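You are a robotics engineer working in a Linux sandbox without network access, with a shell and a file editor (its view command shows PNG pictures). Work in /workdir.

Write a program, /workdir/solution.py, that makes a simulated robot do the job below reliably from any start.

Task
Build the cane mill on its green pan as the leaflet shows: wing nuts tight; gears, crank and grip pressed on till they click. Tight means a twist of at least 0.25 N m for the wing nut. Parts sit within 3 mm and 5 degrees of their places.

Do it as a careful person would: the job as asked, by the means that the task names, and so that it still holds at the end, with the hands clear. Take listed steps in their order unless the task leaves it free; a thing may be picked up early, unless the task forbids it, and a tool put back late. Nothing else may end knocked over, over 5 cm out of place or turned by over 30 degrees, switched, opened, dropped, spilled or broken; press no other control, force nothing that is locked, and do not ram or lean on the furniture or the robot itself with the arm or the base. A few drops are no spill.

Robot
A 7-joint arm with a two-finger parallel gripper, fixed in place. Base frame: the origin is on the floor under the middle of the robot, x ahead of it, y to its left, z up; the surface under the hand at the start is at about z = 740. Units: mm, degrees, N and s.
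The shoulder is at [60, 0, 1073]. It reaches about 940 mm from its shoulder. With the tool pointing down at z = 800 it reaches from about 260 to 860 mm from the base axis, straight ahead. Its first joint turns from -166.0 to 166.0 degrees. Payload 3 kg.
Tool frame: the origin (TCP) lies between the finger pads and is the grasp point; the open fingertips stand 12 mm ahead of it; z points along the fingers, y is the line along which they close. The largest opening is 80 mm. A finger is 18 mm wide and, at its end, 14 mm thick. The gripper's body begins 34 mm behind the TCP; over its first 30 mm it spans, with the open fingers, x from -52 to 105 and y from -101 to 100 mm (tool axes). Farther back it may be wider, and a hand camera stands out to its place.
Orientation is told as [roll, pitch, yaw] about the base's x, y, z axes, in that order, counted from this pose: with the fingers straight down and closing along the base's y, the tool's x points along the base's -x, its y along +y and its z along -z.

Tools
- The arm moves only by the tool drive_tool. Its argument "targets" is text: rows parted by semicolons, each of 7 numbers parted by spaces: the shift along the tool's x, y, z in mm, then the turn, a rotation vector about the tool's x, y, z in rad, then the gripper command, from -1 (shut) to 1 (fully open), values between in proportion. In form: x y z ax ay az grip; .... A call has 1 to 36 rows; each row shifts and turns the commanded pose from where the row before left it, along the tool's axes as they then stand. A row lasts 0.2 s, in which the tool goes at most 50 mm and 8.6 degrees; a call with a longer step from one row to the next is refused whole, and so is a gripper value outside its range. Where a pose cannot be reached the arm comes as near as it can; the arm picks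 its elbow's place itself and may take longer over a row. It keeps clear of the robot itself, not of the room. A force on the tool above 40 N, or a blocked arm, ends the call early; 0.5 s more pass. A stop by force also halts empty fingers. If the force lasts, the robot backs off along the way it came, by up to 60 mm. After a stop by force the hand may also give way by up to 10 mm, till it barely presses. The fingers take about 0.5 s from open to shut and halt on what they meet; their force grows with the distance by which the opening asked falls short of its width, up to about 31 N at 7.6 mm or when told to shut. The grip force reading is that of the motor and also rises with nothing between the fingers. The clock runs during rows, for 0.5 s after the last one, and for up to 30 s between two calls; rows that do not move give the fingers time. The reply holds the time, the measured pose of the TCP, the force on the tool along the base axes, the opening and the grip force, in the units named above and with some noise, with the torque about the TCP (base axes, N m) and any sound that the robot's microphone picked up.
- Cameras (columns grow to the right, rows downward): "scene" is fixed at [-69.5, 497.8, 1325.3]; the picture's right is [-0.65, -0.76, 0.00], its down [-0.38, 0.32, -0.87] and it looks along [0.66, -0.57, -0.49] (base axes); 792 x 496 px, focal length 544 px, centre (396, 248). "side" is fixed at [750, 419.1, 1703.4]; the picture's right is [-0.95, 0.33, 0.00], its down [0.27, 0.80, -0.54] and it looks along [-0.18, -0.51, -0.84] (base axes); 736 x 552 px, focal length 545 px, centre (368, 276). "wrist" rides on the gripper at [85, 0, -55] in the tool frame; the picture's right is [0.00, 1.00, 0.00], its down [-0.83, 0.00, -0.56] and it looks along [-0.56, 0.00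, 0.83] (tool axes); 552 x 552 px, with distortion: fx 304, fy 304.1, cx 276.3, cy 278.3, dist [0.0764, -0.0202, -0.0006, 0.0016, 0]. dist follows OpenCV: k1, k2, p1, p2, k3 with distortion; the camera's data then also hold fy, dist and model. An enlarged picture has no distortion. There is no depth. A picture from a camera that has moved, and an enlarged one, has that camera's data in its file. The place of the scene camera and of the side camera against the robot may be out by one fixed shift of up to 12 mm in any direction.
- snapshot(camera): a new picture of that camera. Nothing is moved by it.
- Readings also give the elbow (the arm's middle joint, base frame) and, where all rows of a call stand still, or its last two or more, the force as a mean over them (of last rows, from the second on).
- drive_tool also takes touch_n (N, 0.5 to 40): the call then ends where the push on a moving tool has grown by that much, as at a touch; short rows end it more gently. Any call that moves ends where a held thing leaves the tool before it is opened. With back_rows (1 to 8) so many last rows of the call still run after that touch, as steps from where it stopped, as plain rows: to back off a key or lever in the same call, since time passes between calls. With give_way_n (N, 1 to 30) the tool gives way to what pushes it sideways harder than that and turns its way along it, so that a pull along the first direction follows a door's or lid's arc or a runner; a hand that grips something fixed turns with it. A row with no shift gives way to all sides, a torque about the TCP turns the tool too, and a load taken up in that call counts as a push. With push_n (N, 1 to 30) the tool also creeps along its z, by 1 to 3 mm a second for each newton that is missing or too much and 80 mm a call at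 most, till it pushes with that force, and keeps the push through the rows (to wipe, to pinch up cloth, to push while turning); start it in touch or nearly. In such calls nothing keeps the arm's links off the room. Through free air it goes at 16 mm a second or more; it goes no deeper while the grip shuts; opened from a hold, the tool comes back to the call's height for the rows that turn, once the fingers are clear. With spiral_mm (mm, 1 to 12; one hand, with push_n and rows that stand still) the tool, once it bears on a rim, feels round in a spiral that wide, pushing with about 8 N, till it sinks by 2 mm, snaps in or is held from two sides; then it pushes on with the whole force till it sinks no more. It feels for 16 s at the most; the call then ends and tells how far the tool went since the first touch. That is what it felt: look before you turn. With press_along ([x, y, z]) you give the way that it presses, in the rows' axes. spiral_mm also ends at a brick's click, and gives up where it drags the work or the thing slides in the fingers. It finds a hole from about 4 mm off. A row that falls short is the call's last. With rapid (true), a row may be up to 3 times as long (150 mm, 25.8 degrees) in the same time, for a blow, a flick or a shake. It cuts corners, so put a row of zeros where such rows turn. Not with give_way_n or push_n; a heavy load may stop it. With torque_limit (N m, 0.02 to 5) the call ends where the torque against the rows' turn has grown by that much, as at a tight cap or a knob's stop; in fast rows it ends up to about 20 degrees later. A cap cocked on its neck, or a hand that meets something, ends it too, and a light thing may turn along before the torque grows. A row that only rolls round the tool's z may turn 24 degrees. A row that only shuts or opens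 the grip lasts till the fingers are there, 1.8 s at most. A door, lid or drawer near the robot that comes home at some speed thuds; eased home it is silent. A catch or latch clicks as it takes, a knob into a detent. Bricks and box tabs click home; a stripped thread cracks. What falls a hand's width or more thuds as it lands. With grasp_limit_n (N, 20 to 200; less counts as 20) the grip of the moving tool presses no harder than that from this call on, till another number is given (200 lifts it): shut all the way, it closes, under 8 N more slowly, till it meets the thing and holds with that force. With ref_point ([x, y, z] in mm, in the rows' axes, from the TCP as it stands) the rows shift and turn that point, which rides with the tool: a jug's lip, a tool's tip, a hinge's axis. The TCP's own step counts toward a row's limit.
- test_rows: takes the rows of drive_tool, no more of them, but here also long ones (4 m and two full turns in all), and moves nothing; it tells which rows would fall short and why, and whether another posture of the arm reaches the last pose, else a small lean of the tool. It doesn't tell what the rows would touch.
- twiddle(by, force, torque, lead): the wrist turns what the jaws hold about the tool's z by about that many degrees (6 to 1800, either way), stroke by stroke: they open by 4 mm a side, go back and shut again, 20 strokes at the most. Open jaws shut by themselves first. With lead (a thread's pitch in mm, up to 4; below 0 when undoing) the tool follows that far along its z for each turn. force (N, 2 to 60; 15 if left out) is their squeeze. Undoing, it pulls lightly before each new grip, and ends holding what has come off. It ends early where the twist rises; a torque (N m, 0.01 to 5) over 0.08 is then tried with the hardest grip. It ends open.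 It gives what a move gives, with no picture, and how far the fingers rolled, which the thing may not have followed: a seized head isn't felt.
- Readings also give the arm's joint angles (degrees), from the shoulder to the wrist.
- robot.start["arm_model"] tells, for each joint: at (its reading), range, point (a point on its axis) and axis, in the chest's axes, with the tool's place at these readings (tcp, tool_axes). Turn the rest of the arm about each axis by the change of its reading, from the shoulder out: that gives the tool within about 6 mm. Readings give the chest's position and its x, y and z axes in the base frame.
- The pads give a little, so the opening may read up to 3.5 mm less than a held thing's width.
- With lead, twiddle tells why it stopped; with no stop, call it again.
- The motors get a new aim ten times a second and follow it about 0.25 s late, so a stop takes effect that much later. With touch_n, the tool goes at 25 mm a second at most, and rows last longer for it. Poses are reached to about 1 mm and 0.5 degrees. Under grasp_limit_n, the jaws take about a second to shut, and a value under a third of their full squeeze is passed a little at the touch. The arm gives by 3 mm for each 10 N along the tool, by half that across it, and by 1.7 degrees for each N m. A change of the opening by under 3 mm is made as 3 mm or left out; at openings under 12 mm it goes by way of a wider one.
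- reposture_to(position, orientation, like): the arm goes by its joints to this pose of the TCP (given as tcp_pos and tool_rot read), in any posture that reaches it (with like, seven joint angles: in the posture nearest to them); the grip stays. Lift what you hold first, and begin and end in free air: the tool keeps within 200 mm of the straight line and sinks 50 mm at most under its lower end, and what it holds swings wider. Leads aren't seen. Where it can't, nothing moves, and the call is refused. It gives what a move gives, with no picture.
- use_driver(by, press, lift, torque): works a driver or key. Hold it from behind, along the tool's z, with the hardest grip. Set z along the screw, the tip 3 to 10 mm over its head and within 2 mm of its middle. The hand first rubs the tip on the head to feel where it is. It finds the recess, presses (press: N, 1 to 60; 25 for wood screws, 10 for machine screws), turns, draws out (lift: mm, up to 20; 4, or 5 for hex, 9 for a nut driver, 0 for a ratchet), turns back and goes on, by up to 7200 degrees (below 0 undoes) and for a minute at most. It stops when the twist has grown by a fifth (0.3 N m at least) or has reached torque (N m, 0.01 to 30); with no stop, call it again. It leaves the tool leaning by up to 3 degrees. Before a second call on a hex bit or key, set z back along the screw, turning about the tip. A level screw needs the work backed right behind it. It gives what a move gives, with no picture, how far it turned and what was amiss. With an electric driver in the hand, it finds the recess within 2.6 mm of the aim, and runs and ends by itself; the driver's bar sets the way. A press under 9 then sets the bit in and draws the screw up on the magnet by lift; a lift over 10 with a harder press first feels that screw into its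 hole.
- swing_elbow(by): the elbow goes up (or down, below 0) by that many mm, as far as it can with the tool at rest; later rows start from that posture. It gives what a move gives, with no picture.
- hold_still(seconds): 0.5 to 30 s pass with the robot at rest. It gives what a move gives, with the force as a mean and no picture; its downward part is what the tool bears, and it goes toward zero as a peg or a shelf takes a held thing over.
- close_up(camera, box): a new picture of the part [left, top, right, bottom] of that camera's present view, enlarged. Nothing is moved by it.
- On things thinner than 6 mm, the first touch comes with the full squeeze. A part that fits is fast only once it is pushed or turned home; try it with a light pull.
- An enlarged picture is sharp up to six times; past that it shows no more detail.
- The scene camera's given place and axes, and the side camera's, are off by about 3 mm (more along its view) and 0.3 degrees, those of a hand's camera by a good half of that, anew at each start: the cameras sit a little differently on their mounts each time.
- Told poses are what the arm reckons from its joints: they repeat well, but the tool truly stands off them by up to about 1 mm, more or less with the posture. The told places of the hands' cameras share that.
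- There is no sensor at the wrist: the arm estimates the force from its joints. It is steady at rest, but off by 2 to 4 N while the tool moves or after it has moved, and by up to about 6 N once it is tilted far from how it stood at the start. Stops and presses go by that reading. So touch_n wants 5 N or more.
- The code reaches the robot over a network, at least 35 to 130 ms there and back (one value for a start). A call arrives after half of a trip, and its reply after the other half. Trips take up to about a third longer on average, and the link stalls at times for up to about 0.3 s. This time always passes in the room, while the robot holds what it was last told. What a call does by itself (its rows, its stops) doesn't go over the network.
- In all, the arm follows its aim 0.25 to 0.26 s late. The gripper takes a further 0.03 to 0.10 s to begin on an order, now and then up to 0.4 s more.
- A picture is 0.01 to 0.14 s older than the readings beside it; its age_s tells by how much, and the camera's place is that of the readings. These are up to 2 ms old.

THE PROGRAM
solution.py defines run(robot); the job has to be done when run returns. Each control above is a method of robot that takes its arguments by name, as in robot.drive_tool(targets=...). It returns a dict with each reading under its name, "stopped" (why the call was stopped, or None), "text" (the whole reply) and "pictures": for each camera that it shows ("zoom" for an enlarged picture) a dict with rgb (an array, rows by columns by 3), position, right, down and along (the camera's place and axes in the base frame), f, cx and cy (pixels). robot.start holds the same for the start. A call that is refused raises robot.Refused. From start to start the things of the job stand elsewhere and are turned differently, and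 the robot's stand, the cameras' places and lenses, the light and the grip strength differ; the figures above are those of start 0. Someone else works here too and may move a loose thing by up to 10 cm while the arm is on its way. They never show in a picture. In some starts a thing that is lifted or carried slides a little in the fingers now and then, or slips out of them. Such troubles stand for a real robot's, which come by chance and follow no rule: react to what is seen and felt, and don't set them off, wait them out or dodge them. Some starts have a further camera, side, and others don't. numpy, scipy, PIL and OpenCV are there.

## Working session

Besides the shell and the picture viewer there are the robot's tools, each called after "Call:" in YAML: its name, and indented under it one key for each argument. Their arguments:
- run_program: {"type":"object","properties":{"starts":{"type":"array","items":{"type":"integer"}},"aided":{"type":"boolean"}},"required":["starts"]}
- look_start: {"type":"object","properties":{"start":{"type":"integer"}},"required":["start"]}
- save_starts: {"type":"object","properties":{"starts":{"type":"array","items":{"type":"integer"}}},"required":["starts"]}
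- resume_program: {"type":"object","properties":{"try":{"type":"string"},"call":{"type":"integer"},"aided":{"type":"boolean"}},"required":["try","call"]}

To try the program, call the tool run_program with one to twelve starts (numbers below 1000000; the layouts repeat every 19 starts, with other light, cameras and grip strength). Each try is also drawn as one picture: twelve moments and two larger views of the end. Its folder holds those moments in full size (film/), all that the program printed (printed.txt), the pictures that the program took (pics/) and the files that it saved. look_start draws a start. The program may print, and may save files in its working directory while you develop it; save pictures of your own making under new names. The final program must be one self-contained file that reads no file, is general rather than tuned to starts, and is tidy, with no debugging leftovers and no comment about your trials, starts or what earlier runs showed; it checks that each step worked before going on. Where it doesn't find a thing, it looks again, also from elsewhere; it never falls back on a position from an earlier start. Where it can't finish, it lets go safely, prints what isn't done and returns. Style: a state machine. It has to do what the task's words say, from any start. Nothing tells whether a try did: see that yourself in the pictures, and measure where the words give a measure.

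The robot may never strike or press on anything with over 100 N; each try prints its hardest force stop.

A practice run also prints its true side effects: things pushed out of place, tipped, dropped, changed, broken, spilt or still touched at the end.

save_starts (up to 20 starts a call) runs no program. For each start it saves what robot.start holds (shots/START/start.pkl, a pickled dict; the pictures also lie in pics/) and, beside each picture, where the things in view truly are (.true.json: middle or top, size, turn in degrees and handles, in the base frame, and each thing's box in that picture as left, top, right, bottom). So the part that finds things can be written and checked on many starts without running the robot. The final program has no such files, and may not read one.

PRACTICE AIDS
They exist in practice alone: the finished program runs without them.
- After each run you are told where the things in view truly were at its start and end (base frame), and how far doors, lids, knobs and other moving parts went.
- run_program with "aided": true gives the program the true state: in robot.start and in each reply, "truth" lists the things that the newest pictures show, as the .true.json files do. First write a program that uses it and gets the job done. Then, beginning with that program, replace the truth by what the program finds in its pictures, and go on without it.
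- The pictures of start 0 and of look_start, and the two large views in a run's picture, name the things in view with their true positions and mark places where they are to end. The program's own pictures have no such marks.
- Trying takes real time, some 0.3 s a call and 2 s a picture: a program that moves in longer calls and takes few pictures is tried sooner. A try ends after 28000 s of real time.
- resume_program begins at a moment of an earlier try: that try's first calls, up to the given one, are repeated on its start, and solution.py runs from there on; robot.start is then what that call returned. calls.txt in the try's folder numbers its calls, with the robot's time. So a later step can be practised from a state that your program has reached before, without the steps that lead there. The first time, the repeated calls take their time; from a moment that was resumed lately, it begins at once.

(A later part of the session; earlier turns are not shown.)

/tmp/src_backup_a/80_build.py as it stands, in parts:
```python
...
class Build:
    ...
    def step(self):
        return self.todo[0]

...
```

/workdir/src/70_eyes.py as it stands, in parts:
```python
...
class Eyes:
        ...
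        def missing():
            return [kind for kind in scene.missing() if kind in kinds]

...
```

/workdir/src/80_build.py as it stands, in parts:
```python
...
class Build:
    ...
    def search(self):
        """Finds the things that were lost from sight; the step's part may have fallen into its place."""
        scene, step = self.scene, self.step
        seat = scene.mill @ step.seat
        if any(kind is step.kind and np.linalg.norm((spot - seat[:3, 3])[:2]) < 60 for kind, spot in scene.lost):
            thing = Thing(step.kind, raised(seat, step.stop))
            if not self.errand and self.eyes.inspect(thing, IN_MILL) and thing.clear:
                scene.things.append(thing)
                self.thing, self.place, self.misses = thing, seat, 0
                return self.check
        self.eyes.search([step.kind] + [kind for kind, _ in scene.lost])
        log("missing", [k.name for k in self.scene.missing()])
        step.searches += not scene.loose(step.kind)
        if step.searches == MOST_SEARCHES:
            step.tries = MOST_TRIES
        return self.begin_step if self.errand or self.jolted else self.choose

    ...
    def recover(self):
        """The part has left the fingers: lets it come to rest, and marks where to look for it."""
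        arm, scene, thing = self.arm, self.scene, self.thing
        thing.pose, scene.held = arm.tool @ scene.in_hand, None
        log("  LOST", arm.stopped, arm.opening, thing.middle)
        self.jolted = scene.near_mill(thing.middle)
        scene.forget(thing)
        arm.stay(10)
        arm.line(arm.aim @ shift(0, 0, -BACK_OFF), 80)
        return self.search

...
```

```bash
cd /workdir && grep -n '#\|"""' solution.py | sed -n '55,220p' | cut -c1-150
```

```text
755:        """Pixels of each patch of this colour that no known thing explains, the largest first."""
770:        """How much of the solid lies in the picture and is not covered."""
776:        """What each pixel says for a thing of this colour being over it, and against one ending beside it."""
782:        """How well the colours agree with the thing at T (1 at best)."""
793:        """Poses of the kind, lying at the height floor, that lay its colour over the patch."""
832:    """A picture with the patches of one colour that known things cannot show, even where they lie over such things."""
844:        """About where a small thing is that shows as the patch."""
849:        """Settles on the largest patch near the spot; tells whether there is one."""
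856:        """How much each point has for it: 1 over the patch, a half where it cannot be seen."""
867:    """The point nearest to the rays through the middles of the picked patches."""
873:    """The poses, of any lean and height, that lay most of the kind's colour over the picked patches."""
883:# ---------------------------------------------------------------- the arm
886:    """The arm's joints, worked for many poses at once."""
898:        """The points and axes of the joints, and the tool's pose."""
912:        """Joint angles near q for the goals, whether they reach them, and how freely the tool moves there."""
934:        """How awkward each posture is; infinite where it is of no use."""
941:        """The easiest posture for each tool pose, and its strain."""
953:        """The postures passed on the way through the given ones, in steps that move the hand only a little."""
961:        """The postures that the arm passes into from q on a short straight way, and their strain."""
967:    """The robot's controls, worked in poses, and what it last read."""
991:        """Whether something has clicked home, and not popped off again, since the sounds were cleared."""
995:        """Runs one row for each pose; tells whether the tool got to the last."""
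1001:        """Moves the tool straight to the goal (speed in mm/s); tells whether it got there."""
1010:        """Turns the tool about its own axis (pace in degrees a row); tells whether it got all the way."""
1023:        """Takes the tool along the way on which the joints turn evenly to the posture; tells whether it got there."""
1041:        """A picture from the hand's camera: all it sees, or enlarged around the points.
1044:        """
1060:# ---------------------------------------------------------------- what stands where
1078:        """A few points spread over the thing."""
1084:    """The things found so far, the one in the hand, the table, and the spots where things were lost from sight."""
1100:        """Whether a thing of the colour is missing, and no known thing is at the spot."""
1117:        """Height of the table, or of the peg board, under the point."""
1123:        """Points on everything but the skipped thing and the one in the hand."""
1131:        """The shapes that may hide something in the picture."""
1140:        """How far inside the table's edge the point is."""
1144:# ---------------------------------------------------------------- the leaflet's steps
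1147:    """One part and its place in the mill.
1154:    """
1183:# ---------------------------------------------------------------- planning
1197:# grasp is the tool's pose and slew the turn that the closing fingers give the thing, both in the thing's frame;
1198:# span is the gap that the fingers need, width what is left of it, and drag a shift over the table instead of a lift,
1199:# for which the fingers may stay loose around the thing.
1211:    """Chooses grasps, places and ways that the arm can reach and that keep the hand off everything."""
1217:        """Clearance of the arm and the hand's body, and of the fingers, at each tool pose."""
1235:        """How wide the fingers may open around a thing of this width."""
1240:        """Cost and posture of gripping at each tool pose; ways are the straight moves made from there."""
1258:        """Cost and posture of letting go at each tool pose; the rows go with the widths."""
1271:        """The torque (N mm) of the thing's weight that would turn it between the pads; infinite if it would roll."""
1276:        """Reluctance to hold the thing at T with each grasp: for the hand's lean and the weight's leverage."""
1283:        """Reluctance to use grasps that resemble those which have failed."""
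1288:        """The cheapest grasp by which the thing can be taken and put somewhere.
1291:        """
1315:        """Cost of fitting the step's part with each grasp, for each way up, before reach and room are counted."""
1322:        """For each grasp the cost, the place and the posture of the best way to fit the thing."""
1332:        """Cost of holding the thing at T, just over a bare table, with each grasp."""
1337:        """The poses in which the step's part can be let go on the table, each with the cost still to come
1338:        and the tool pose of the next take."""
1359:        """How cramped, hard to reach or close to the table's edge each spot would be for the thing."""
1368:        """Easily reached spots on the table with room around them."""
1380:        """Whether the thing would lie well inside the table's edge and clear of all else, at each place."""
1385:        """Cost of going by each of the step's stages with each grasp, before reach and room are counted."""
1391:        """For each grasp the cost, the place and the posture of the best way to lay the thing down."""
1407:        """The best move that lays the thing on a free spot, on its way into the mill."""
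1414:        """The best next move for the thing, and whether it ends in the mill rather than on the table."""
1424:        """The place and posture for the thing as it sits in the hand: in the mill, or else on the table."""
1434:    # ---- getting a thing out of a tight or distant spot
1437:        """Whether the thing could be taken squarely if it lay at T."""
1444:        """The loose parts that could not be taken at their turn, when the steps before them are done."""
1458:        """Moves whose fingers straddle the thing, ever more askew; those that catch only its edge come last."""
1492:        """The move with a drag, toward one of the headings, after which the thing can be taken squarely."""
1508:        """Whether the thing has room at each pose, or at least as much as where it lies."""
1512:        """A rough move that drags the thing to where it can be taken squarely, or else lifts it.
1515:        """
1531:        """Ways of pushing the thing toward the robot over bare table with the rake's side, the best first.
1534:        """
1553:        """The best stroke that the arm can make with one of the grasps on the rake, which lay at lying."""
1568:        """A move that takes the rake with a leaning hand, so that it can be swept behind the distant thing."""
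1582:    # ---- ways through free air
1585:        """Clearance of the thing from the others, at each pose."""
1593:        """Clearance of the arm, the hand and what it holds, at each tool pose."""
1603:        """By how much a way keeps the wanted room (less near its ends), and the leg and posture where it is least."""
1617:        """The way with its tightest passage moved up and toward the robot, by the best of the bends."""
1623:        """The pose raised to the level and drawn toward the robot, farther if it is out of reach."""
1632:        """Ways that keep a carried thing close over the table, and raise it only beside the goal."""
1653:        """Ways that rise, cross over and come down, the lowest first."""
1663:        """The stops of the lowest way to the goal that keeps clear, or of the clearest one."""
1680:        """Moves through free air to the goal, in a posture near the given one; tells whether it got there."""
1687:        """A tool pose and posture from which the camera sees the targets, looking nearly toward a direction."""
1717:# ---------------------------------------------------------------- looking
1730:    """Of two fits, each a pose and its agreement, the other one only if it is clearly better."""
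1735:    """Finds things with the hand's camera and keeps the scene up to date."""
1750:        """Takes the camera to where it sees the targets; tells whether it got there."""
1755:        """Takes the camera high over the table, looking away from the robot; tells whether it got there."""
1763:        """Looks at all that is in view: forgets loose things that have left, and adds those that are missing."""
1794:        """Looks from nearby at the patches that were not recognised, as long as things of their colour are missing."""
1810:        """Finds, from several sides, a missing part of the colour that leans or lies on something near the spot."""
1831:        """The best fit, of any lean and at any height above the table, that the guesses lead to."""
1841:        """Fits a loose thing from three sides, as it may lean or lie otherwise than it seemed; tells if it fits."""
1864:        """Looks from three sides for missing parts that lie on or against known things around the spot."""
1879:        """Whether the picture shows bare table where the thing was."""
1892:        """The thing, of one of the kinds, that a patch of colour belongs to."""
1930:        """Looks around the spots where things were lost, and then over the whole table, for the missing kinds."""
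1952:        """Seeks the leaflet, which faces the robot, by its drawings; tells whether it was found."""
1983:        """Views the base from several sides to learn how the camera sits on the hand; tells how well that fits."""
2016:        """Fits the things again in the pictures they were found in, now that camera and table are better known."""
2027:        """The best fit of the thing from the guesses, tried in order until one fits clearly."""
2038:        """A better fit, if there is one, along a long thing that lies flat, since its long edges fit anywhere."""
2056:        """Fits the thing anew from where the camera is; tells whether it is about where it was thought to be."""
2077:        """The strainer's pose, turned over if the end in view shows holes where it should not, or lacks them."""
2089:        """Confirms the thing from a good viewpoint, or else from a second one."""
2099:        """Measures how the held thing sits in the fingers; tells how well its edges agree."""
2139:# ---------------------------------------------------------------- the job
2154:    """The job as a state machine: each state is a method that returns the next one."""
2182:        """The tool pose that brings the held part to a place."""
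2186:        """How far the thing is beside and above its seat, and how much it leans."""
2192:        """Opens the fingers as far as there is room, and backs the hand away."""
2198:    # ---- getting to know the table
2219:        """Takes up the next step, unless a later step's part has to be moved before the mill shuts it in."""
2232:        """Looks at the shaft, and at the gear to mesh with, if the step's part has such."""
2246:        """Finds the things that were lost from sight; the step's part may have fallen into its place."""
2262:        """After a fall or a knock, makes sure that the parts which only stand in the mill are still there."""
2272:    # ---- taking a part
2275:        """Picks a part for the step, sees how it lies now, and plans how to take it."""
2300:        """The part cannot be taken squarely: plans a rough move for it, or to rake it in, or to move a neighbour."""
2323:        """Brings the open hand before the part and makes sure that it still lies there."""
2380:        """Pushes the distant part toward the robot with the side of the bar in the hand."""
2394:        """The part has left the fingers: lets it come to rest, and marks where to look for it."""
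2403:    # ---- bringing it to its place
2406:        """Carries the part to above its seat or, if it cannot be fitted as it is held, to a free spot or back."""
2429:        """Lays the part on the table, to take it anew."""
2438:        """Lets go of the part on the table."""
2449:        """Sees how the part has come to rest, and shuns a way of laying it down that has not worked."""
2464:        """Measures the part in the fingers and sets it right over its seat."""
2481:        """Lowers the part until it bears on its seat."""
2494:        """The part has stopped short: tries again, feeling for the way in or turning a gear, then takes it anew."""
2511:        """Presses the part on, ever harder, until it clicks, and eases off."""
2520:        """Lets go of the part in the mill."""
2529:        """Sees whether the part sits in its place, and whether it is still to be fastened."""
2545:    # ---- fastening it
2548:        """Takes the hand, pointing down, to above a point in the mill; gives its pose at the point, or None."""
2559:        """Pushes the part home with the fingertips."""
2572:        """Turns the nut down stroke by stroke, looking at it after each, until it is tight on the bridge."""
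2600:        """Turns the crank into line with the mill by pinching its grip, going beyond to make up for the play."""
2619:    # ---- ending
2622:        """Goes on after a refused call or a failed reckoning."""
2635:        """Lays down what the hand holds, and ends."""
```

```bash
cd /workdir && python3 - <<'E'
import glob,re,collections,numpy as np
d=collections.defaultdict(list)
for f in sorted(glob.glob('runs/04[3-8]_start*/log.txt')):
    kind=None
    for l in open(f):
        m=re.search(r'STATE (\w+) (.*)',l)
        if m: kind=m.group(2).strip()
        m=re.search(r'\]\s+check (\w+) (\S+) (\S+) (\S+) (\w+)',l)
        if m and m.group(5)=='True':
            d[kind].append((m.group(1)=='True',*map(float,m.groups()[1:4])))
for k,v in d.items():
    v=np.array(v); print(k,len(v),'unseen',int((v[:,0]==0).sum()),'beside max',v[:,1].max(),'above',v[:,2].min(),v[:,2].max(),'lean max',v[:,3].max())
E
grep -h "tamped" runs/04[3-8]_start*/log.txt | wc -l; grep -h "FAULT" runs/04[3-8]_start*/log.txt | wc -l; grep -h "watched False" runs/04[3-8]_start*/log.txt | wc -l;  grep -h "watched" runs/04[3-8]_start*/log.txt | wc -l; grep -h "LOST" runs/04[3-8]_start*/log.txt | wc -l; ls -d runs/04[3-8]_start* | wc -l
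```

```text
wing nut 98 unseen 0 beside max 1.42 above -1.05 -0.04 lean max 0.83
brass gear 49 unseen 0 beside max 1.5 above -0.45 0.58 lean max 0.74
steel gear 98 unseen 0 beside max 1.81 above -0.42 0.54 lean max 0.32
crank 49 unseen 0 beside max 2.36 above -0.54 0.87 lean max 1.33
grip 50 unseen 0 beside max 3.25 above -1.63 0.59 lean max 1.0
0
0
0
101
32
52
```

```bash
cd /workdir && python3 - <<'E'
p='src/80_build.py'; s=open(p).read()
def sub(a,b):
    global s
    assert s.count(a)==1,a
    s=s.replace(a,b)
sub('''        log("  LOST", arm.stopped, arm.opening, thing.middle)
''','''        log("  LOST", arm.stopped, arm.opening, thing.middle)
        print(f"The {thing.kind.name} slipped from the fingers.")
''')
sub('''        self.eyes.search([step.kind] + [kind for kind, _ in scene.lost])
''','''        print("Looking for: " + ", ".join(kind.name for kind in scene.missing() or [step.kind]))
        self.eyes.search([step.kind] + [kind for kind, _ in scene.lost])
''')
open(p,'w').write(s)
E
sed -n '/def search/,/def find_leaflet/p' src/70_eyes.py; sed -n '/def scan/,/def follow_up\|def [a-z_]*(self.*):$/p' src/70_eyes.py | head -5;  sed -n '/    def scan/,+32p' src/70_eyes.py
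```

```text
    def search(self, kinds):
        """Looks around the spots where things were lost, and then over the whole table, for the missing kinds."""
        scene, ahead = self.scene, heading(self.scene.mill[:, 1])

        def missing():
            return [kind for kind in scene.missing() if kind in kinds]

        while scene.lost:
            kind, spot = scene.lost.pop()
            if kind in scene.missing() and self.view(spot, 420):
                self.scan()
                self.settle_doubts()
                if scene.near_mill(spot):
                    self.rummage(spot, [kind])
        for azimuths, radius, pitch in (((0, -44, 44, -22, 22), 380, 12), ((-70, 70, -35, 35, 0), 420, 30)):
            for azimuth in azimuths:
                if missing() and self.station(ahead + azimuth, radius, 470, pitch):
                    self.scan()
            self.settle_doubts()
        for holder in scene.of(BOARD) + scene.of(RACK) + scene.of(BASE):
            self.rummage(holder.middle, kinds)

    def find_leaflet(self, ahead):
    def scan(self, kinds=KINDS, sure=0.58):
        """Looks at all that is in view: forgets loose things that have left, and adds those that are missing."""
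        scene, picture = self.scene, self.arm.photo()
        for thing in [t for t in scene.things if not t.fitted and t is not scene.held]:
            if self.has_left(thing, picture):
    def scan(self, kinds=KINDS, sure=0.58):
        """Looks at all that is in view: forgets loose things that have left, and adds those that are missing."""
        scene, picture = self.scene, self.arm.photo()
        for thing in [t for t in scene.things if not t.fitted and t is not scene.held]:
            if self.has_left(thing, picture):
                log("  left", thing.kind.name, thing.middle)
                scene.forget(thing)
        sighting = self.sighting(picture)
        outline = sighting.table_outline()
        if outline is None:
            return
        fixed = [np.argwhere(picture.silhouette(t.shape, t.pose))[:, None, ::-1] for t in scene.things if t.fitted]
        within = np.zeros(picture.rgb.shape[:2], np.uint8)
        within = cv2.fillConvexPoly(within, cv2.convexHull(np.vstack([outline] + fixed).astype(np.int32)), 1) > 0
        corners = picture.ground(outline[:, 0], scene.floor)[:, :2]
        scene.extend_table(corners[np.linalg.norm(corners, axis=1) < 1300])
        for colour in (GREEN, RED, PALE, BRASS, GREY):
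            tried = np.zeros_like(within)
            while wanted := [kind for kind in scene.missing() if kind.colour == colour and kind in kinds]:
                patches = sighting.patches(colour, within & ~tried)
                if not patches:
                    break
                spot = picture.ground(patches[0].mean(0), scene.floor + 40)
                near = np.linalg.norm(spot[:2]) < 1100 and scene.on_table(spot) > 20
                thing = near and self.recognise(sighting, patches[0], wanted, sure)
                if thing:
                    scene.things.append(thing)
                    sighting.cover(thing.shape, thing.pose)
                else:
                    tried[patches[0][:, 1], patches[0][:, 0]] = True
                    self.doubts += [(colour, picture.ground(patches[0].mean(0), scene.floor + 15))] * int(near)

    def settle_doubts(self):
```

```bash
cd /workdir && python3 - <<'E'
p='src/80_build.py'; s=open(p).read()
a='''        print("Looking for: " + ", ".join(kind.name for kind in scene.missing() or [step.kind]))
'''
b='''        print("Looking again for: " + (", ".join(kind.name for kind, _ in scene.lost) or step.kind.name))
'''
assert s.count(a)==1
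open(p,'w').write(s.replace(a,b))
E
python3 final.py && diff tmp/final_v1.py solution.py; cp solution.py tmp/final_v2.py
```

```text
2651 lines
2254a2255
>         print("Looking again for: " + (", ".join(kind.name for kind, _ in scene.lost) or step.kind.name))
2396a2398
>         print(f"The {thing.kind.name} slipped from the fingers.")
```

Call:
run_program:
  starts: [155,156,158,159,160,161,164,165,166,167,168,169]

```text
start 155: the program ran to its end; ended at 984 s after 703 calls; force stops 0; side effects: none; picture: runs/050_start155/film.png
truly, at the start (base frame, mm): side roller middle [536.0, 558.0, 810.0], turned 119.0 degrees; side roller middle [822.0, 397.0, 810.0], turned 133.0 degrees; drive roller middle [785.0, 93.0, 822.0], turned -59.0 degrees; spacer sleeve middle [617.0, 460.0, 796.0], turned -100.0 degrees; spacer sleeve middle [602.0, 382.0, 796.0], turned -100.0 degrees; mill bridge middle [701.0, -282.0, 750.0], turned -94.0 degrees; juice strainer middle [470.0, 258.0, 756.0], turned -143.0 degrees; wing nut middle [400.0, 201.0, 751.0], turned -141.0 degrees; wing nut middle [528.0, 419.0, 751.0], turned 108.0 degrees; brass gear middle [469.0, -416.0, 754.0], turned 171.0 degrees; steel gear middle [502.0, -137.0, 752.0], turned -14.0 degrees; steel gear middle [463.0, 6.0, 752.0], turned 18.0 degrees; mill crank middle [812.0, -310.0, 752.0], turned 72.0 degrees; crank grip middle [393.0, -286.0, 754.0], turned -81.0 degrees
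truly, at the end (base frame, mm): side roller middle [632.0, 156.0, 852.0], turned 162.0 degrees; side roller middle [632.0, 44.0, 852.0], turned -106.0 degrees; drive roller middle [632.0, 100.0, 865.0], turned 18.0 degrees; spacer sleeve middle [632.0, -25.0, 828.0], turned 100.0 degrees; spacer sleeve middle [632.0, 224.0, 828.0], turned 77.0 degrees; mill bridge middle [632.0, 100.0, 886.0], turned 90.0 degrees; juice strainer middle [561.0, 100.0, 786.0], turned -148.0 degrees; wing nut middle [632.0, 225.0, 907.0], turned -122.0 degrees; wing nut middle [632.0, -25.0, 907.0], turned -76.0 degrees; brass gear middle [632.0, 99.0, 911.0], turned -25.0 degrees; steel gear middle [633.0, 44.0, 910.0], turned 79.0 degrees; steel gear middle [632.0, 156.0, 910.0], turned 79.0 degrees; mill crank middle [632.0, 46.0, 947.0], turned -90.0 degrees; crank grip middle [632.0, -11.0, 967.0], turned -41.0 degrees
The drive roller slipped from the fingers.
Looking again for: drive roller
The crank slipped from the fingers.
Looking again for: crank
Done.

start 156: the program ran to its end; ended at 1027 s after 709 calls; force stops 0; side effects: none; picture: runs/050_start156/film.png
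truly, at the start (base frame, mm): side roller middle [556.0, 314.0, 810.0], turned 91.0 degrees; side roller middle [444.0, 128.0, 810.0], turned 146.0 degrees; drive roller middle [758.0, 226.0, 822.0], turned -47.0 degrees; spacer sleeve middle [610.0, 527.0, 796.0], turned -91.0 degrees; spacer sleeve middle [609.0, 447.0, 796.0], turned -91.0 degrees; mill bridge middle [685.0, -242.0, 750.0], turned -85.0 degrees; juice strainer middle [409.0, 295.0, 756.0], turned 20.0 degrees; wing nut middle [563.0, 627.0, 751.0], turned 146.0 degrees; wing nut middle [726.0, 122.0, 751.0], turned 166.0 degrees; brass gear middle [594.0, -321.0, 754.0], turned 174.0 degrees; steel gear middle [777.0, 34.0, 752.0], turned 24.0 degrees; steel gear middle [482.0, -14.0, 752.0], turned -66.0 degrees; mill crank middle [582.0, -170.0, 761.0], turned -106.0 degrees; crank grip middle [470.0, -132.0, 754.0], turned 78.0 degrees
truly, at the end (base frame, mm): side roller middle [632.0, 44.0, 852.0], turned 93.0 degrees; side roller middle [633.0, 156.0, 852.0], turned 166.0 degrees; drive roller middle [632.0, 99.0, 865.0], turned 73.0 degrees; spacer sleeve middle [632.0, -25.0, 828.0], turned 21.0 degrees; spacer sleeve middle [632.0, 225.0, 828.0], turned -80.0 degrees; mill bridge middle [633.0, 100.0, 886.0], turned 90.0 degrees; juice strainer middle [561.0, 100.0, 786.0], turned 109.0 degrees; wing nut middle [632.0, -25.0, 907.0], turned -143.0 degrees; wing nut middle [632.0, 225.0, 907.0], turned 170.0 degrees; brass gear middle [633.0, 99.0, 911.0], turned 38.0 degrees; steel gear middle [633.0, 44.0, 910.0], turned 10.0 degrees; steel gear middle [633.0, 155.0, 910.0], turned -86.0 degrees; mill crank middle [632.0, 45.0, 947.0], turned -90.0 degrees; crank grip middle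 [631.0, -11.0, 967.0], turned -40.0 degrees
Looking again for: wing nut
Done.

start 158: the program ran to its end; ended at 999 s after 683 calls; force stops 0; side effects: none; picture: runs/050_start158/film.png
truly, at the start (base frame, mm): side roller middle [429.0, 312.0, 810.0], turned 85.0 degrees; side roller middle [757.0, 132.0, 810.0], turned -13.0 degrees; drive roller middle [756.0, 215.0, 822.0], turned 103.0 degrees; spacer sleeve middle [558.0, 394.0, 796.0], turned -107.0 degrees; spacer sleeve middle [534.0, 318.0, 796.0], turned -107.0 degrees; mill bridge middle [827.0, -321.0, 750.0], turned -74.0 degrees; juice strainer middle [698.0, 562.0, 756.0], turned -126.0 degrees; wing nut middle [436.0, 383.0, 751.0], turned -45.0 degrees; wing nut middle [599.0, 575.0, 751.0], turned 130.0 degrees; brass gear middle [622.0, -439.0, 754.0], turned 59.0 degrees; steel gear middle [380.0, -283.0, 752.0], turned 142.0 degrees; steel gear middle [539.0, -258.0, 752.0], turned -148.0 degrees; mill crank middle [519.0, -128.0, 752.0], turned 116.0 degrees; crank grip middle [440.0, -180.0, 754.0], turned 13.0 degrees; peg board middle [546.0, 356.0, 754.0], turned -107.0 degrees
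truly, at the end (base frame, mm): side roller middle [632.0, 106.0, 852.0], turned 71.0 degrees; side roller middle [632.0, -6.0, 852.0], turned -169.0 degrees; drive roller middle [632.0, 50.0, 865.0], turned 1.0 degrees; spacer sleeve middle [631.0, -75.0, 828.0], turned 117.0 degrees; spacer sleeve middle [633.0, 175.0, 828.0], turned 164.0 degrees; mill bridge middle [633.0, 50.0, 886.0], turned 90.0 degrees; juice strainer middle [561.0, 50.0, 786.0], turned 46.0 degrees; wing nut middle [632.0, 175.0, 907.0], turned 101.0 degrees; wing nut middle [632.0, -75.0, 907.0], turned -43.0 degrees; brass gear middle [633.0, 50.0, 911.0], turned 106.0 degrees; steel gear middle [632.0, 106.0, 910.0], turned -155.0 degrees; steel gear middle [632.0, -7.0, 910.0], turned -57.0 degrees; mill crank middle [632.0, -5.0, 947.0], turned -91.0 degrees; crank grip middle [632.0, -61.0, 967.0], turned -60.0 degrees
Done.

start 159: the program ran to its end; ended at 911 s after 644 calls; force stops 0; side effects: none; picture: runs/050_start159/film.png
truly, at the start (base frame, mm): side roller middle [478.0, 389.0, 810.0], turned -116.0 degrees; side roller middle [724.0, -4.0, 810.0], turned -9.0 degrees; drive roller middle [714.0, 124.0, 822.0], turned 14.0 degrees; spacer sleeve middle [572.0, 333.0, 796.0], turned -93.0 degrees; spacer sleeve middle [567.0, 253.0, 796.0], turned -93.0 degrees; mill bridge middle [697.0, -429.0, 750.0], turned 113.0 degrees; juice strainer middle [843.0, 339.0, 756.0], turned 124.0 degrees; wing nut middle [364.0, 96.0, 751.0], turned 173.0 degrees; wing nut middle [376.0, 37.0, 751.0], turned 72.0 degrees; brass gear middle [327.0, -312.0, 754.0], turned 151.0 degrees; steel gear middle [376.0, -66.0, 752.0], turned -40.0 degrees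; steel gear middle [358.0, -196.0, 752.0], turned 22.0 degrees; mill crank middle [706.0, -177.0, 752.0], turned 39.0 degrees; crank grip middle [506.0, -474.0, 754.0], turned 5.0 degrees
truly, at the end (base frame, mm): side roller middle [582.0, 56.0, 852.0], turned -135.0 degrees; side roller middle [582.0, -56.0, 852.0], turned -46.0 degrees; drive roller middle [582.0, 0.0, 865.0], turned 14.0 degrees; spacer sleeve middle [582.0, -126.0, 828.0], turned 86.0 degrees; spacer sleeve middle [582.0, 125.0, 828.0], turned 122.0 degrees; mill bridge middle [582.0, 0.0, 886.0], turned 90.0 degrees; juice strainer middle [511.0, 0.0, 786.0], turned -44.0 degrees; wing nut middle [582.0, -125.0, 907.0], turned 121.0 degrees; wing nut middle [582.0, 125.0, 907.0], turned -28.0 degrees; brass gear middle [582.0, -1.0, 911.0], turned -123.0 degrees; steel gear middle [582.0, -57.0, 910.0], turned -88.0 degrees; steel gear middle [582.0, 56.0, 910.0], turned 107.0 degrees; mill crank middle [582.0, -55.0, 947.0], turned -91.0 degrees; crank grip middle [581.0, -112.0, 966.0], turned -7.0 degrees
Done.

start 160: the program ran to its end; ended at 1189 s after 785 calls; force stops 0; side effects: none; picture: runs/050_start160/film.png
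truly, at the start (base frame, mm): side roller middle [481.0, 407.0, 810.0], turned 62.0 degrees; side roller middle [802.0, 323.0, 810.0], turned -121.0 degrees; drive roller middle [703.0, 479.0, 822.0], turned -120.0 degrees; spacer sleeve middle [560.0, 424.0, 796.0], turned -90.0 degrees; spacer sleeve middle [561.0, 344.0, 796.0], turned -90.0 degrees; mill bridge middle [616.0, -360.0, 750.0], turned 102.0 degrees; juice strainer middle [718.0, 125.0, 756.0], turned 38.0 degrees; wing nut middle [481.0, 249.0, 751.0], turned -129.0 degrees; wing nut middle [332.0, 224.0, 751.0], turned -127.0 degrees; brass gear middle [339.0, -444.0, 754.0], turned -28.0 degrees; steel gear middle [444.0, -193.0, 752.0], turned -8.0 degrees; steel gear middle [484.0, -296.0, 752.0], turned -177.0 degrees; mill crank middle [349.0, -16.0, 752.0], turned 118.0 degrees; crank grip middle [719.0, -368.0, 754.0], turned -113.0 degrees
truly, at the end (base frame, mm): side roller middle [582.0, 56.0, 852.0], turned 171.0 degrees; side roller middle [582.0, -56.0, 852.0], turned -7.0 degrees; drive roller middle [582.0, 0.0, 865.0], turned 36.0 degrees; spacer sleeve middle [582.0, -125.0, 828.0], turned 86.0 degrees; spacer sleeve middle [583.0, 125.0, 828.0], turned 116.0 degrees; mill bridge middle [583.0, 0.0, 886.0], turned 90.0 degrees; juice strainer middle [512.0, 0.0, 786.0], turned 174.0 degrees; wing nut middle [582.0, 125.0, 907.0], turned 88.0 degrees; wing nut middle [582.0, -125.0, 907.0], turned 39.0 degrees; brass gear middle [583.0, -1.0, 911.0], turned 9.0 degrees; steel gear middle [582.0, 56.0, 910.0], turned -90.0 degrees; steel gear middle [583.0, -56.0, 910.0], turned 40.0 degrees; mill crank middle [583.0, -55.0, 947.0], turned -90.0 degrees; crank grip middle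 [582.0, -111.0, 967.0], turned 9.0 degrees
The side roller slipped from the fingers.
Looking again for: side roller
Done.

start 161: the program ran to its end; ended at 1058 s after 714 calls; force stops 0; side effects: none; picture: runs/050_start161/film.png
truly, at the start (base frame, mm): side roller middle [757.0, 461.0, 767.0], turned -83.0 degrees; side roller middle [727.0, 81.0, 810.0], turned -57.0 degrees; drive roller middle [766.0, 329.0, 822.0], turned -7.0 degrees; spacer sleeve middle [536.0, 394.0, 796.0], turned -98.0 degrees; spacer sleeve middle [525.0, 315.0, 796.0], turned -98.0 degrees; mill bridge middle [643.0, -384.0, 750.0], turned -88.0 degrees; juice strainer middle [327.0, 90.0, 756.0], turned 18.0 degrees; wing nut middle [357.0, 342.0, 751.0], turned -140.0 degrees; wing nut middle [436.0, 291.0, 751.0], turned -153.0 degrees; brass gear middle [426.0, -274.0, 754.0], turned 85.0 degrees; steel gear middle [696.0, -97.0, 752.0], turned 100.0 degrees; steel gear middle [400.0, -389.0, 752.0], turned 64.0 degrees; mill crank middle [286.0, -115.0, 752.0], turned -108.0 degrees; crank grip middle [761.0, -297.0, 754.0], turned -168.0 degrees
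truly, at the end (base frame, mm): side roller middle [582.0, -56.0, 852.0], turned 66.0 degrees; side roller middle [582.0, 56.0, 852.0], turned 62.0 degrees; drive roller middle [582.0, 0.0, 865.0], turned 137.0 degrees; spacer sleeve middle [582.0, -125.0, 828.0], turned 12.0 degrees; spacer sleeve middle [582.0, 124.0, 828.0], turned 56.0 degrees; mill bridge middle [582.0, 0.0, 886.0], turned 90.0 degrees; juice strainer middle [511.0, 0.0, 786.0], turned -2.0 degrees; wing nut middle [582.0, 125.0, 907.0], turned 128.0 degrees; wing nut middle [582.0, -125.0, 907.0], turned -102.0 degrees; brass gear middle [582.0, 0.0, 911.0], turned 141.0 degrees; steel gear middle [581.0, -56.0, 910.0], turned -125.0 degrees; steel gear middle [582.0, 56.0, 910.0], turned 171.0 degrees; mill crank middle [582.0, -54.0, 947.0], turned -90.0 degrees; crank grip middle [583.0, -111.0, 967.0], turned -31.0 degrees
Done.

start 164: the program ran to its end; ended at 1289 s after 876 calls; force stops 0; side effects: none; picture: runs/050_start164/film.png
truly, at the start (base frame, mm): side roller middle [889.0, 325.0, 810.0], turned -139.0 degrees; side roller middle [574.0, 154.0, 768.0], turned -63.0 degrees; drive roller middle [777.0, -96.0, 822.0], turned 48.0 degrees; spacer sleeve middle [520.0, 259.0, 796.0], turned -66.0 degrees; spacer sleeve middle [548.0, 206.0, 800.0], turned -79.0 degrees; mill bridge middle [489.0, -424.0, 750.0], turned -99.0 degrees; juice strainer middle [772.0, 65.0, 756.0], turned -36.0 degrees; wing nut middle [632.0, 260.0, 751.0], turned 99.0 degrees; wing nut middle [499.0, 388.0, 751.0], turned 175.0 degrees; brass gear middle [753.0, -536.0, 754.0], turned -29.0 degrees; steel gear middle [687.0, -373.0, 752.0], turned 174.0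 degrees; steel gear middle [393.0, -100.0, 752.0], turned 176.0 degrees; mill crank middle [741.0, -268.0, 752.0], turned 25.0 degrees; crank grip middle [627.0, -547.0, 754.0], turned 151.0 degrees; peg board middle [536.0, 223.0, 754.0], turned -65.0 degrees
truly, at the end (base frame, mm): side roller middle [632.0, -106.0, 852.0], turned 164.0 degrees; side roller middle [632.0, 6.0, 852.0], turned -130.0 degrees; drive roller middle [632.0, -50.0, 865.0], turned 6.0 degrees; spacer sleeve middle [631.0, 75.0, 828.0], turned 165.0 degrees; spacer sleeve middle [632.0, -175.0, 828.0], turned -62.0 degrees; mill bridge middle [631.0, -50.0, 886.0], turned 90.0 degrees; juice strainer middle [561.0, -51.0, 786.0], turned -176.0 degrees; wing nut middle [632.0, -175.0, 907.0], turned -41.0 degrees; wing nut middle [632.0, 75.0, 907.0], turned 156.0 degrees; brass gear middle [632.0, -51.0, 911.0], turned -23.0 degrees; steel gear middle [631.0, -106.0, 910.0], turned 140.0 degrees; steel gear middle [632.0, 7.0, 910.0], turned 74.0 degrees; mill crank middle [632.0, -105.0, 947.0], turned -89.0 degrees; crank grip middle [633.0, -161.0, 967.0], turned -99.0 degrees
Looking again for: wing nut
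The side roller slipped from the fingers.
Looking again for: side roller
Looking again for: side roller
The brass gear slipped from the fingers.
Looking again for: brass gear
The brass gear slipped from the fingers.
Looking again for: brass gear
Done.

start 165: the program ran to its end; ended at 1082 s after 701 calls; force stops 0; side effects: none; picture: runs/050_start165/film.png
truly, at the start (base frame, mm): side roller middle [817.0, 458.0, 810.0], turned -128.0 degrees; side roller middle [764.0, 403.0, 767.0], turned -90.0 degrees; drive roller middle [367.0, 283.0, 822.0], turned 29.0 degrees; spacer sleeve middle [469.0, 442.0, 796.0], turned -108.0 degrees; spacer sleeve middle [444.0, 366.0, 796.0], turned -108.0 degrees; mill bridge middle [615.0, -293.0, 750.0], turned -89.0 degrees; juice strainer middle [391.0, 107.0, 756.0], turned 113.0 degrees; wing nut middle [734.0, 271.0, 751.0], turned 15.0 degrees; wing nut middle [447.0, 534.0, 751.0], turned 148.0 degrees; brass gear middle [713.0, -134.0, 754.0], turned -176.0 degrees; steel gear middle [706.0, 98.0, 752.0], turned 21.0 degrees; steel gear middle [443.0, -224.0, 752.0], turned -32.0 degrees; mill crank middle [545.0, -304.0, 752.0], turned -87.0 degrees; crank grip middle [786.0, -206.0, 754.0], turned -175.0 degrees
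truly, at the end (base frame, mm): side roller middle [582.0, 44.0, 852.0], turned -9.0 degrees; side roller middle [582.0, 156.0, 852.0], turned 29.0 degrees; drive roller middle [582.0, 100.0, 865.0], turned 87.0 degrees; spacer sleeve middle [582.0, -25.0, 828.0], turned 146.0 degrees; spacer sleeve middle [582.0, 226.0, 828.0], turned 79.0 degrees; mill bridge middle [582.0, 100.0, 886.0], turned 90.0 degrees; juice strainer middle [511.0, 100.0, 786.0], turned 109.0 degrees; wing nut middle [582.0, -25.0, 907.0], turned 4.0 degrees; wing nut middle [582.0, 225.0, 907.0], turned 34.0 degrees; brass gear middle [582.0, 100.0, 911.0], turned 105.0 degrees; steel gear middle [582.0, 44.0, 910.0], turned -24.0 degrees; steel gear middle [581.0, 156.0, 910.0], turned 140.0 degrees; mill crank middle [583.0, 45.0, 947.0], turned -89.0 degrees; crank grip middle [583.0, -11.0, 967.0], turned -34.0 degrees
Done.

start 166: the program ran to its end; ended at 148 s after 84 calls; force stops 0; side effects: none; picture: runs/050_start166/film.png
truly, at the start (base frame, mm): side roller middle [718.0, 429.0, 767.0], turned 175.0 degrees; side roller middle [848.0, 217.0, 810.0], turned 19.0 degrees; drive roller middle [562.0, 126.0, 767.0], turned 82.0 degrees; spacer sleeve middle [554.0, 323.0, 796.0], turned -104.0 degrees; spacer sleeve middle [535.0, 245.0, 796.0], turned -104.0 degrees; mill bridge middle [704.0, -519.0, 750.0], turned -92.0 degrees; juice strainer middle [743.0, -54.0, 756.0], turned -6.0 degrees; wing nut middle [486.0, 17.0, 751.0], turned -79.0 degrees; wing nut middle [472.0, 125.0, 751.0], turned -77.0 degrees; brass gear middle [396.0, -362.0, 754.0], turned -25.0 degrees; steel gear middle [780.0, -136.0, 752.0], turned 99.0 degrees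; steel gear middle [566.0, -504.0, 752.0], turned 110.0 degrees; mill crank middle [461.0, -103.0, 752.0], turned -98.0 degrees; crank grip middle [828.0, -439.0, 754.0], turned 89.0 degrees
truly, at the end (base frame, mm): side roller middle [718.0, 429.0, 767.0], turned 175.0 degrees; side roller middle [848.0, 217.0, 810.0], turned 19.0 degrees; drive roller middle [562.0, 126.0, 767.0], turned 82.0 degrees; spacer sleeve middle [554.0, 323.0, 796.0], turned -104.0 degrees; spacer sleeve middle [535.0, 245.0, 796.0], turned -104.0 degrees; mill bridge middle [704.0, -519.0, 750.0], turned -92.0 degrees; juice strainer middle [743.0, -54.0, 756.0], turned -6.0 degrees; wing nut middle [486.0, 17.0, 751.0], turned -79.0 degrees; wing nut middle [472.0, 125.0, 751.0], turned -77.0 degrees; brass gear middle [396.0, -362.0, 754.0], turned -25.0 degrees; steel gear middle [780.0, -136.0, 752.0], turned 99.0 degrees; steel gear middle [566.0, -504.0, 752.0], turned 110.0 degrees; mill crank middle [461.0, -103.0, 752.0], turned -98.0 degrees; crank grip middle [828.0, -439.0, 754.0], turned 89.0 degrees
Not done: strainer, drive roller, side roller, side roller, sleeve, sleeve, bridge, wing nut, wing nut, brass gear, steel gear, steel gear, crank, grip

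start 167: the program ran to its end; ended at 948 s after 653 calls; force stops 0; side effects: none; picture: runs/050_start167/film.png
truly, at the start (base frame, mm): side roller middle [846.0, 211.0, 810.0], turned -157.0 degrees; side roller middle [729.0, 60.0, 810.0], turned -12.0 degrees; drive roller middle [411.0, 124.0, 822.0], turned -108.0 degrees; spacer sleeve middle [500.0, 275.0, 796.0], turned -84.0 degrees; spacer sleeve middle [509.0, 195.0, 796.0], turned -84.0 degrees; mill bridge middle [716.0, -413.0, 750.0], turned -80.0 degrees; juice strainer middle [348.0, -95.0, 756.0], turned 100.0 degrees; wing nut middle [768.0, 129.0, 751.0], turned -176.0 degrees; wing nut middle [686.0, -25.0, 751.0], turned -112.0 degrees; brass gear middle [405.0, -273.0, 754.0], turned 54.0 degrees; steel gear middle [449.0, -448.0, 752.0], turned -56.0 degrees; steel gear middle [584.0, -492.0, 752.0], turned 149.0 degrees; mill crank middle [589.0, -339.0, 752.0], turned 107.0 degrees; crank grip middle [400.0, -559.0, 754.0], turned 155.0 degrees; peg board middle [505.0, 235.0, 754.0], turned -84.0 degrees
truly, at the end (base frame, mm): side roller middle [582.0, -157.0, 852.0], turned -41.0 degrees; side roller middle [582.0, -44.0, 852.0], turned 109.0 degrees; drive roller middle [582.0, -101.0, 865.0], turned -142.0 degrees; spacer sleeve middle [582.0, -226.0, 828.0], turned -172.0 degrees; spacer sleeve middle [583.0, 24.0, 828.0], turned -166.0 degrees; mill bridge middle [582.0, -101.0, 886.0], turned 90.0 degrees; juice strainer middle [511.0, -101.0, 786.0], turned 107.0 degrees; wing nut middle [582.0, -225.0, 907.0], turned -104.0 degrees; wing nut middle [582.0, 25.0, 907.0], turned -126.0 degrees; brass gear middle [582.0, -101.0, 911.0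], turned 106.0 degrees; steel gear middle [582.0, -44.0, 910.0], turned 74.0 degrees; steel gear middle [582.0, -157.0, 910.0], turned -90.0 degrees; mill crank middle [583.0, -156.0, 946.0], turned -90.0 degrees; crank grip middle [583.0, -212.0, 966.0], turned -75.0 degrees
Done.

start 168: the program ran to its end; ended at 1174 s after 770 calls; force stops 0; side effects: none; picture: runs/050_start168/film.png
truly, at the start (base frame, mm): side roller middle [123.0, 685.0, 810.0], turned -62.0 degrees; side roller middle [201.0, 633.0, 810.0], turned 25.0 degrees; drive roller middle [449.0, 732.0, 822.0], turned 81.0 degrees; spacer sleeve middle [187.0, 754.0, 796.0], turned -47.0 degrees; spacer sleeve middle [242.0, 696.0, 796.0], turned -47.0 degrees; mill bridge middle [749.0, 373.0, 750.0], turned -40.0 degrees; juice strainer middle [223.0, 465.0, 756.0], turned 91.0 degrees; wing nut middle [241.0, 550.0, 751.0], turned -150.0 degrees; wing nut middle [60.0, 780.0, 751.0], turned 4.0 degrees; brass gear middle [742.0, 192.0, 754.0], turned 114.0 degrees; steel gear middle [293.0, 397.0, 752.0], turned 87.0 degrees; steel gear middle [600.0, 99.0, 752.0], turned -6.0 degrees; mill crank middle [551.0, 613.0, 752.0], turned 160.0 degrees; crank grip middle [434.0, 215.0, 754.0], turned 5.0 degrees
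truly, at the end (base frame, mm): side roller middle [522.0, 443.0, 852.0], turned 56.0 degrees; side roller middle [442.0, 522.0, 852.0], turned 122.0 degrees; drive roller middle [483.0, 482.0, 865.0], turned -115.0 degrees; spacer sleeve middle [570.0, 394.0, 828.0], turned 55.0 degrees; spacer sleeve middle [394.0, 571.0, 828.0], turned 170.0 degrees; mill bridge middle [482.0, 482.0, 886.0], turned -45.0 degrees; juice strainer middle [432.0, 432.0, 786.0], turned 35.0 degrees; wing nut middle [394.0, 571.0, 907.0], turned -176.0 degrees; wing nut middle [570.0, 394.0, 907.0], turned 131.0 degrees; brass gear middle [483.0, 481.0, 911.0], turned -85.0 degrees; steel gear middle [442.0, 522.0, 910.0], turned 123.0 degrees; steel gear middle [522.0, 443.0, 910.0], turned -172.0 degrees; mill crank middle [521.0, 443.0, 946.0], turned -45.0 degrees; crank grip middle [561.0, 402.0, 966.0], turned -32.0 degrees
Looking again for: wing nut
The brass gear slipped from the fingers.
Looking again for: brass gear
Done.

start 169: the program ran to its end; ended at 1077 s after 732 calls; force stops 0; side effects: none; picture: runs/050_start169/film.png
truly, at the start (base frame, mm): side roller middle [874.0, 324.0, 767.0], turned 90.0 degrees; side roller middle [759.0, 301.0, 767.0], turned 54.0 degrees; drive roller middle [355.0, 130.0, 822.0], turned -97.0 degrees; spacer sleeve middle [516.0, 329.0, 796.0], turned -82.0 degrees; spacer sleeve middle [527.0, 250.0, 796.0], turned -82.0 degrees; mill bridge middle [651.0, -435.0, 750.0], turned -48.0 degrees; juice strainer middle [438.0, 349.0, 756.0], turned -64.0 degrees; wing nut middle [504.0, 468.0, 751.0], turned 138.0 degrees; wing nut middle [715.0, 194.0, 751.0], turned -12.0 degrees; brass gear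 middle [473.0, -438.0, 754.0], turned -36.0 degrees; steel gear middle [434.0, 66.0, 752.0], turned -179.0 degrees; steel gear middle [678.0, 77.0, 752.0], turned -116.0 degrees; mill crank middle [393.0, -143.0, 752.0], turned 144.0 degrees; crank grip middle [624.0, -223.0, 754.0], turned -111.0 degrees; peg board middle [521.0, 290.0, 754.0], turned -82.0 degrees; roller rack middle [650.0, 348.0, 749.0], turned -96.0 degrees
truly, at the end (base frame, mm): side roller middle [582.0, -56.0, 852.0], turned -148.0 degrees; side roller middle [582.0, 56.0, 852.0], turned -138.0 degrees; drive roller middle [582.0, 0.0, 865.0], turned -122.0 degrees; spacer sleeve middle [582.0, -125.0, 828.0], turned 94.0 degrees; spacer sleeve middle [583.0, 125.0, 828.0], turned -106.0 degrees; mill bridge middle [582.0, 0.0, 886.0], turned 90.0 degrees; juice strainer middle [511.0, -1.0, 786.0], turned -18.0 degrees; wing nut middle [582.0, 125.0, 907.0], turned -55.0 degrees; wing nut middle [582.0, -125.0, 907.0], turned -74.0 degrees; brass gear middle [583.0, -1.0, 911.0], turned -24.0 degrees; steel gear middle [582.0, 55.0, 910.0], turned -91.0 degrees; steel gear middle [582.0, -56.0, 910.0], turned -155.0 degrees; mill crank middle [582.0, -54.0, 947.0], turned -91.0 degrees; crank grip middle [582.0, -111.0, 967.0], turned -122.0 degrees
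The grip slipped from the fingers.
Looking again for: grip
Done.
```

```bash
cd /workdir && cat runs/050_start166/calls.txt | awk '{printf "%s:%s ", $1, substr($4,1,5)}'; echo; ls runs/050_start166/pics | tr '\n' ' '; sed -n '/def find_leaflet/,/def best_fit/p' src/70_eyes.py
```

```text
1:drive 2:close 3:close 4:drive 5:close 6:drive 7:close 8:close 9:close 10:close 11:close 12:close 13:close 14:close 15:close 16:close 17:close 18:close 19:close 20:close 21:close 22:close 23:drive 24:repos 25:close 26:close 27:close 28:close 29:close 30:close 31:drive 32:repos 33:close 34:close 35:close 36:drive 37:repos 38:close 39:close 40:close 41:close 42:drive 43:repos 44:close 45:close 46:drive 47:repos 48:close 49:close 50:close 51:drive 52:close 53:drive 54:close 55:drive 56:close 57:drive 58:close 59:close 60:close 61:close 62:drive 63:close 64:drive 65:close 66:drive 67:close 68:drive 69:close 70:drive 71:close 72:drive 73:close 74:drive 75:close 76:drive 77:close 78:drive 79:close 80:drive 81:close 82:drive 83:repos 84:drive 
000_scene.json 000_scene.png 000_side.json 000_side.png 000_wrist.json 000_wrist.png 002_zoom.json 002_zoom.png 003_zoom.json 003_zoom.png 006_zoom.json 006_zoom.png 008_zoom.json 008_zoom.png 009_zoom.json 009_zoom.png 010_zoom.json 010_zoom.png 011_zoom.json 011_zoom.png 013_zoom.json 013_zoom.png 014_zoom.json 014_zoom.png 016_zoom.json 016_zoom.png 017_zoom.json 017_zoom.png 018_zoom.json 018_zoom.png 019_zoom.json 019_zoom.png 020_zoom.json 020_zoom.png 022_zoom.json 022_zoom.png 024_zoom.json 024_zoom.png 025_zoom.json 025_zoom.png 026_zoom.json 026_zoom.png 028_zoom.json 028_zoom.png 033_zoom.json 033_zoom.png 034_zoom.json 034_zoom.png 035_zoom.json 035_zoom.png 036_zoom.json 036_zoom.png 037_zoom.json 037_zoom.png 039_zoom.json 039_zoom.png 043_zoom.json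 043_zoom.png 044_zoom.json 044_zoom.png 045_zoom.json 045_zoom.png 049_zoom.json 049_zoom.png 050_zoom.json 050_zoom.png 051_zoom.json 051_zoom.png 052_zoom.json 052_zoom.png 056_zoom.json 056_zoom.png 057_zoom.json 057_zoom.png 061_zoom.json 061_zoom.png 062_zoom.json 062_zoom.png 063_zoom.json 063_zoom.png 066_zoom.json 066_zoom.png 068_zoom.json 068_zoom.png 071_zoom.json 071_zoom.png 074_zoom.json 074_zoom.png 075_zoom.json 075_zoom.png 076_zoom.json 076_zoom.png 077_zoom.json 077_zoom.png 080_zoom.json 080_zoom.png 082_zoom.json 082_zoom.png 084_zoom.json 084_zoom.png 087_zoom.json 087_zoom.png 089_zoom.json 089_zoom.png 091_zoom.json 091_zoom.png 094_zoom.json 094_zoom.png 096_zoom.json 096_zoom.png 098_zoom.json 098_zoom.png 101_zoom.json 101_zoom.png     def find_leaflet(self, ahead):
        """Seeks the leaflet, which faces the robot, by its drawings; tells whether it was found."""
        shape, picture = LEAFLET.shape, self.arm.photo()
        sighting = self.sighting(picture)
        ink = np.isin(sighting.labels, (RED, PALE, GREEN, BRASS)) & ~sighting.covered
        ink = cv2.GaussianBlur(ink.astype(np.float32), (0, 0), 1.5)
        drawings, points = Shape(shape.solids[2:]), shape.solids[0].skin(12)
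        away = drawings.distance(points)
        inked, blank = points[away < 2][::4], points[away > 9][::18]
        points = np.vstack([inked, blank])
        weights = np.r_[np.full(len(inked), 1 / len(inked)), np.full(len(blank), -1.5 / len(blank))]
        feet = [(x, y, self.scene.floor) for x in range(600, 1200, 8) for y in range(-448, 449, 8)]
        feet = carry(turn(Z, ahead), feet)
        facings = [turn(Z, ahead - 90 + yaw) for yaw in range(-36, 37, 4)]
        scores = np.array([cv2.remap(ink, picture.project(feet[:, None] + carry(facing, points)).astype(np.float32),
                                     None, cv2.INTER_NEAREST) @ weights for facing in facings])
        found = []
        for _ in range(5):
            spot = feet[scores.max(0).argmax()]
            near = np.linalg.norm(feet - spot, axis=1) < 50
            for i in np.argsort(-scores[:, near].max(1))[:4]:
                T = pose(at=feet[near][scores[i, near].argmax()]) @ facings[i]
                found.append(self.fit(shape, T, [picture], ON_TABLE, (10, 5, 3)))
            scores[:, near] = -1
        T, edges = max(found, key=lambda f: f[1])
        log("  leaflet", edges, T[:3, 3], heading(T[:, 0]), np.round([f[1] for f in found], 2).max(), np.median([f[1] for f in found]))
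        if edges > 0.25:
            self.scene.things.append(Thing(LEAFLET, T))
            self.scene.things[-1].picture = picture
            self.scene.extend_table(self.scene.things[-1].corners)
        return edges > 0.25

    def calibrate(self):
        """Views the base from several sides to learn how the camera sits on the hand; tells how well that fits."""
        base, pictures = self.scene.of(BASE)[0], []
        targets = carry(base.pose, [(x, y, 50) for x in (-70, 70) for y in (-70, 20)])
        frame = carry(base.pose, [(x, y, z) for x in (-150, 150) for y, z in ((-95, 30), (20, 150))])
        for distance, toward in ((230, (0, 0.3, -1)), (260, (0.7, 0, -1)), (420, (0, 0.1, -1)),
                                 (260, (-0.7, 0, -1)), (250, (0, 0.9, -1))):
            if self.view(targets, distance, toward=base.pose[:3, :3] @ toward, skip=base):
                pictures.append(self.arm.photo(frame))
        if len(pictures) < 3:
            return 0.0
        T, correction = base.pose, self.arm.correction
        prior = 1 / np.array([1e3, 1e3, 1e3, 0.002, 0.002, 1e3, 2, 2, 3, 0.005, 0.005, 0.005]) ** 2
        for reach in (5, 3, 2, 1.5, 1.5):
            traces = [Trace(p, BASE_EDGES, T, reach, self.scene.in_the_way(p, base), 800) for p in pictures]
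            for width in reach * np.array([0.6, 0.4, 0.3]):
                H = np.diag(prior)
                g = prior * np.r_[0, 0, 0, np.cross(Z, T[:3, 2]), unscrew(correction)]
                for trace in traces:
                    error, weight = trace.misfit(T, width)
                    push, points, camera = trace.gradient(T), carry(T, trace.points), trace.picture.camera
                    J = np.hstack([push, np.cross(points - T[:3, 3], push), -push @ camera[:3, :3],
                                   -np.cross(points - camera[:3, 3], push) @ camera[:3, :3]])
                    weight = weight * 60 / (len(weight) + 60)
                    H, g = H + J.T @ (J * weight[:, None]), g + J.T @ (error * weight)
                step = -np.linalg.solve(H, g)
                T, correction = about(T[:3, 3], screw(step[:6])) @ T, correction @ screw(step[6:])
                for picture in pictures:
                    picture.camera = picture.told @ correction
        base.pose, self.arm.correction = pose(turn(Z, heading(T[:, 0]))[:3, :3], T[:3, 3]), correction
        self.relevel(T[2, 3])
        return agreement(traces, T)

    def relevel(self, floor):
        """Fits the things again in the pictures they were found in, now that camera and table are better known."""
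        rise, self.scene.floor = floor - self.scene.floor, floor
        for thing in self.scene.things:
            if thing.picture and thing.kind is not BASE:
                picture = thing.picture
                pixel = picture.project(thing.middle)
                picture.camera = picture.told @ self.arm.correction
                T = pose(at=picture.ground(pixel, thing.middle[2] + rise) - thing.middle) @ thing.pose
                thing.pose = self.fit(thing.shape, T, [picture], ON_TABLE, (3, 1.5), thing)[0]

    def best_fit(self, thing, guesses, picture, slack, reaches, **more):
```

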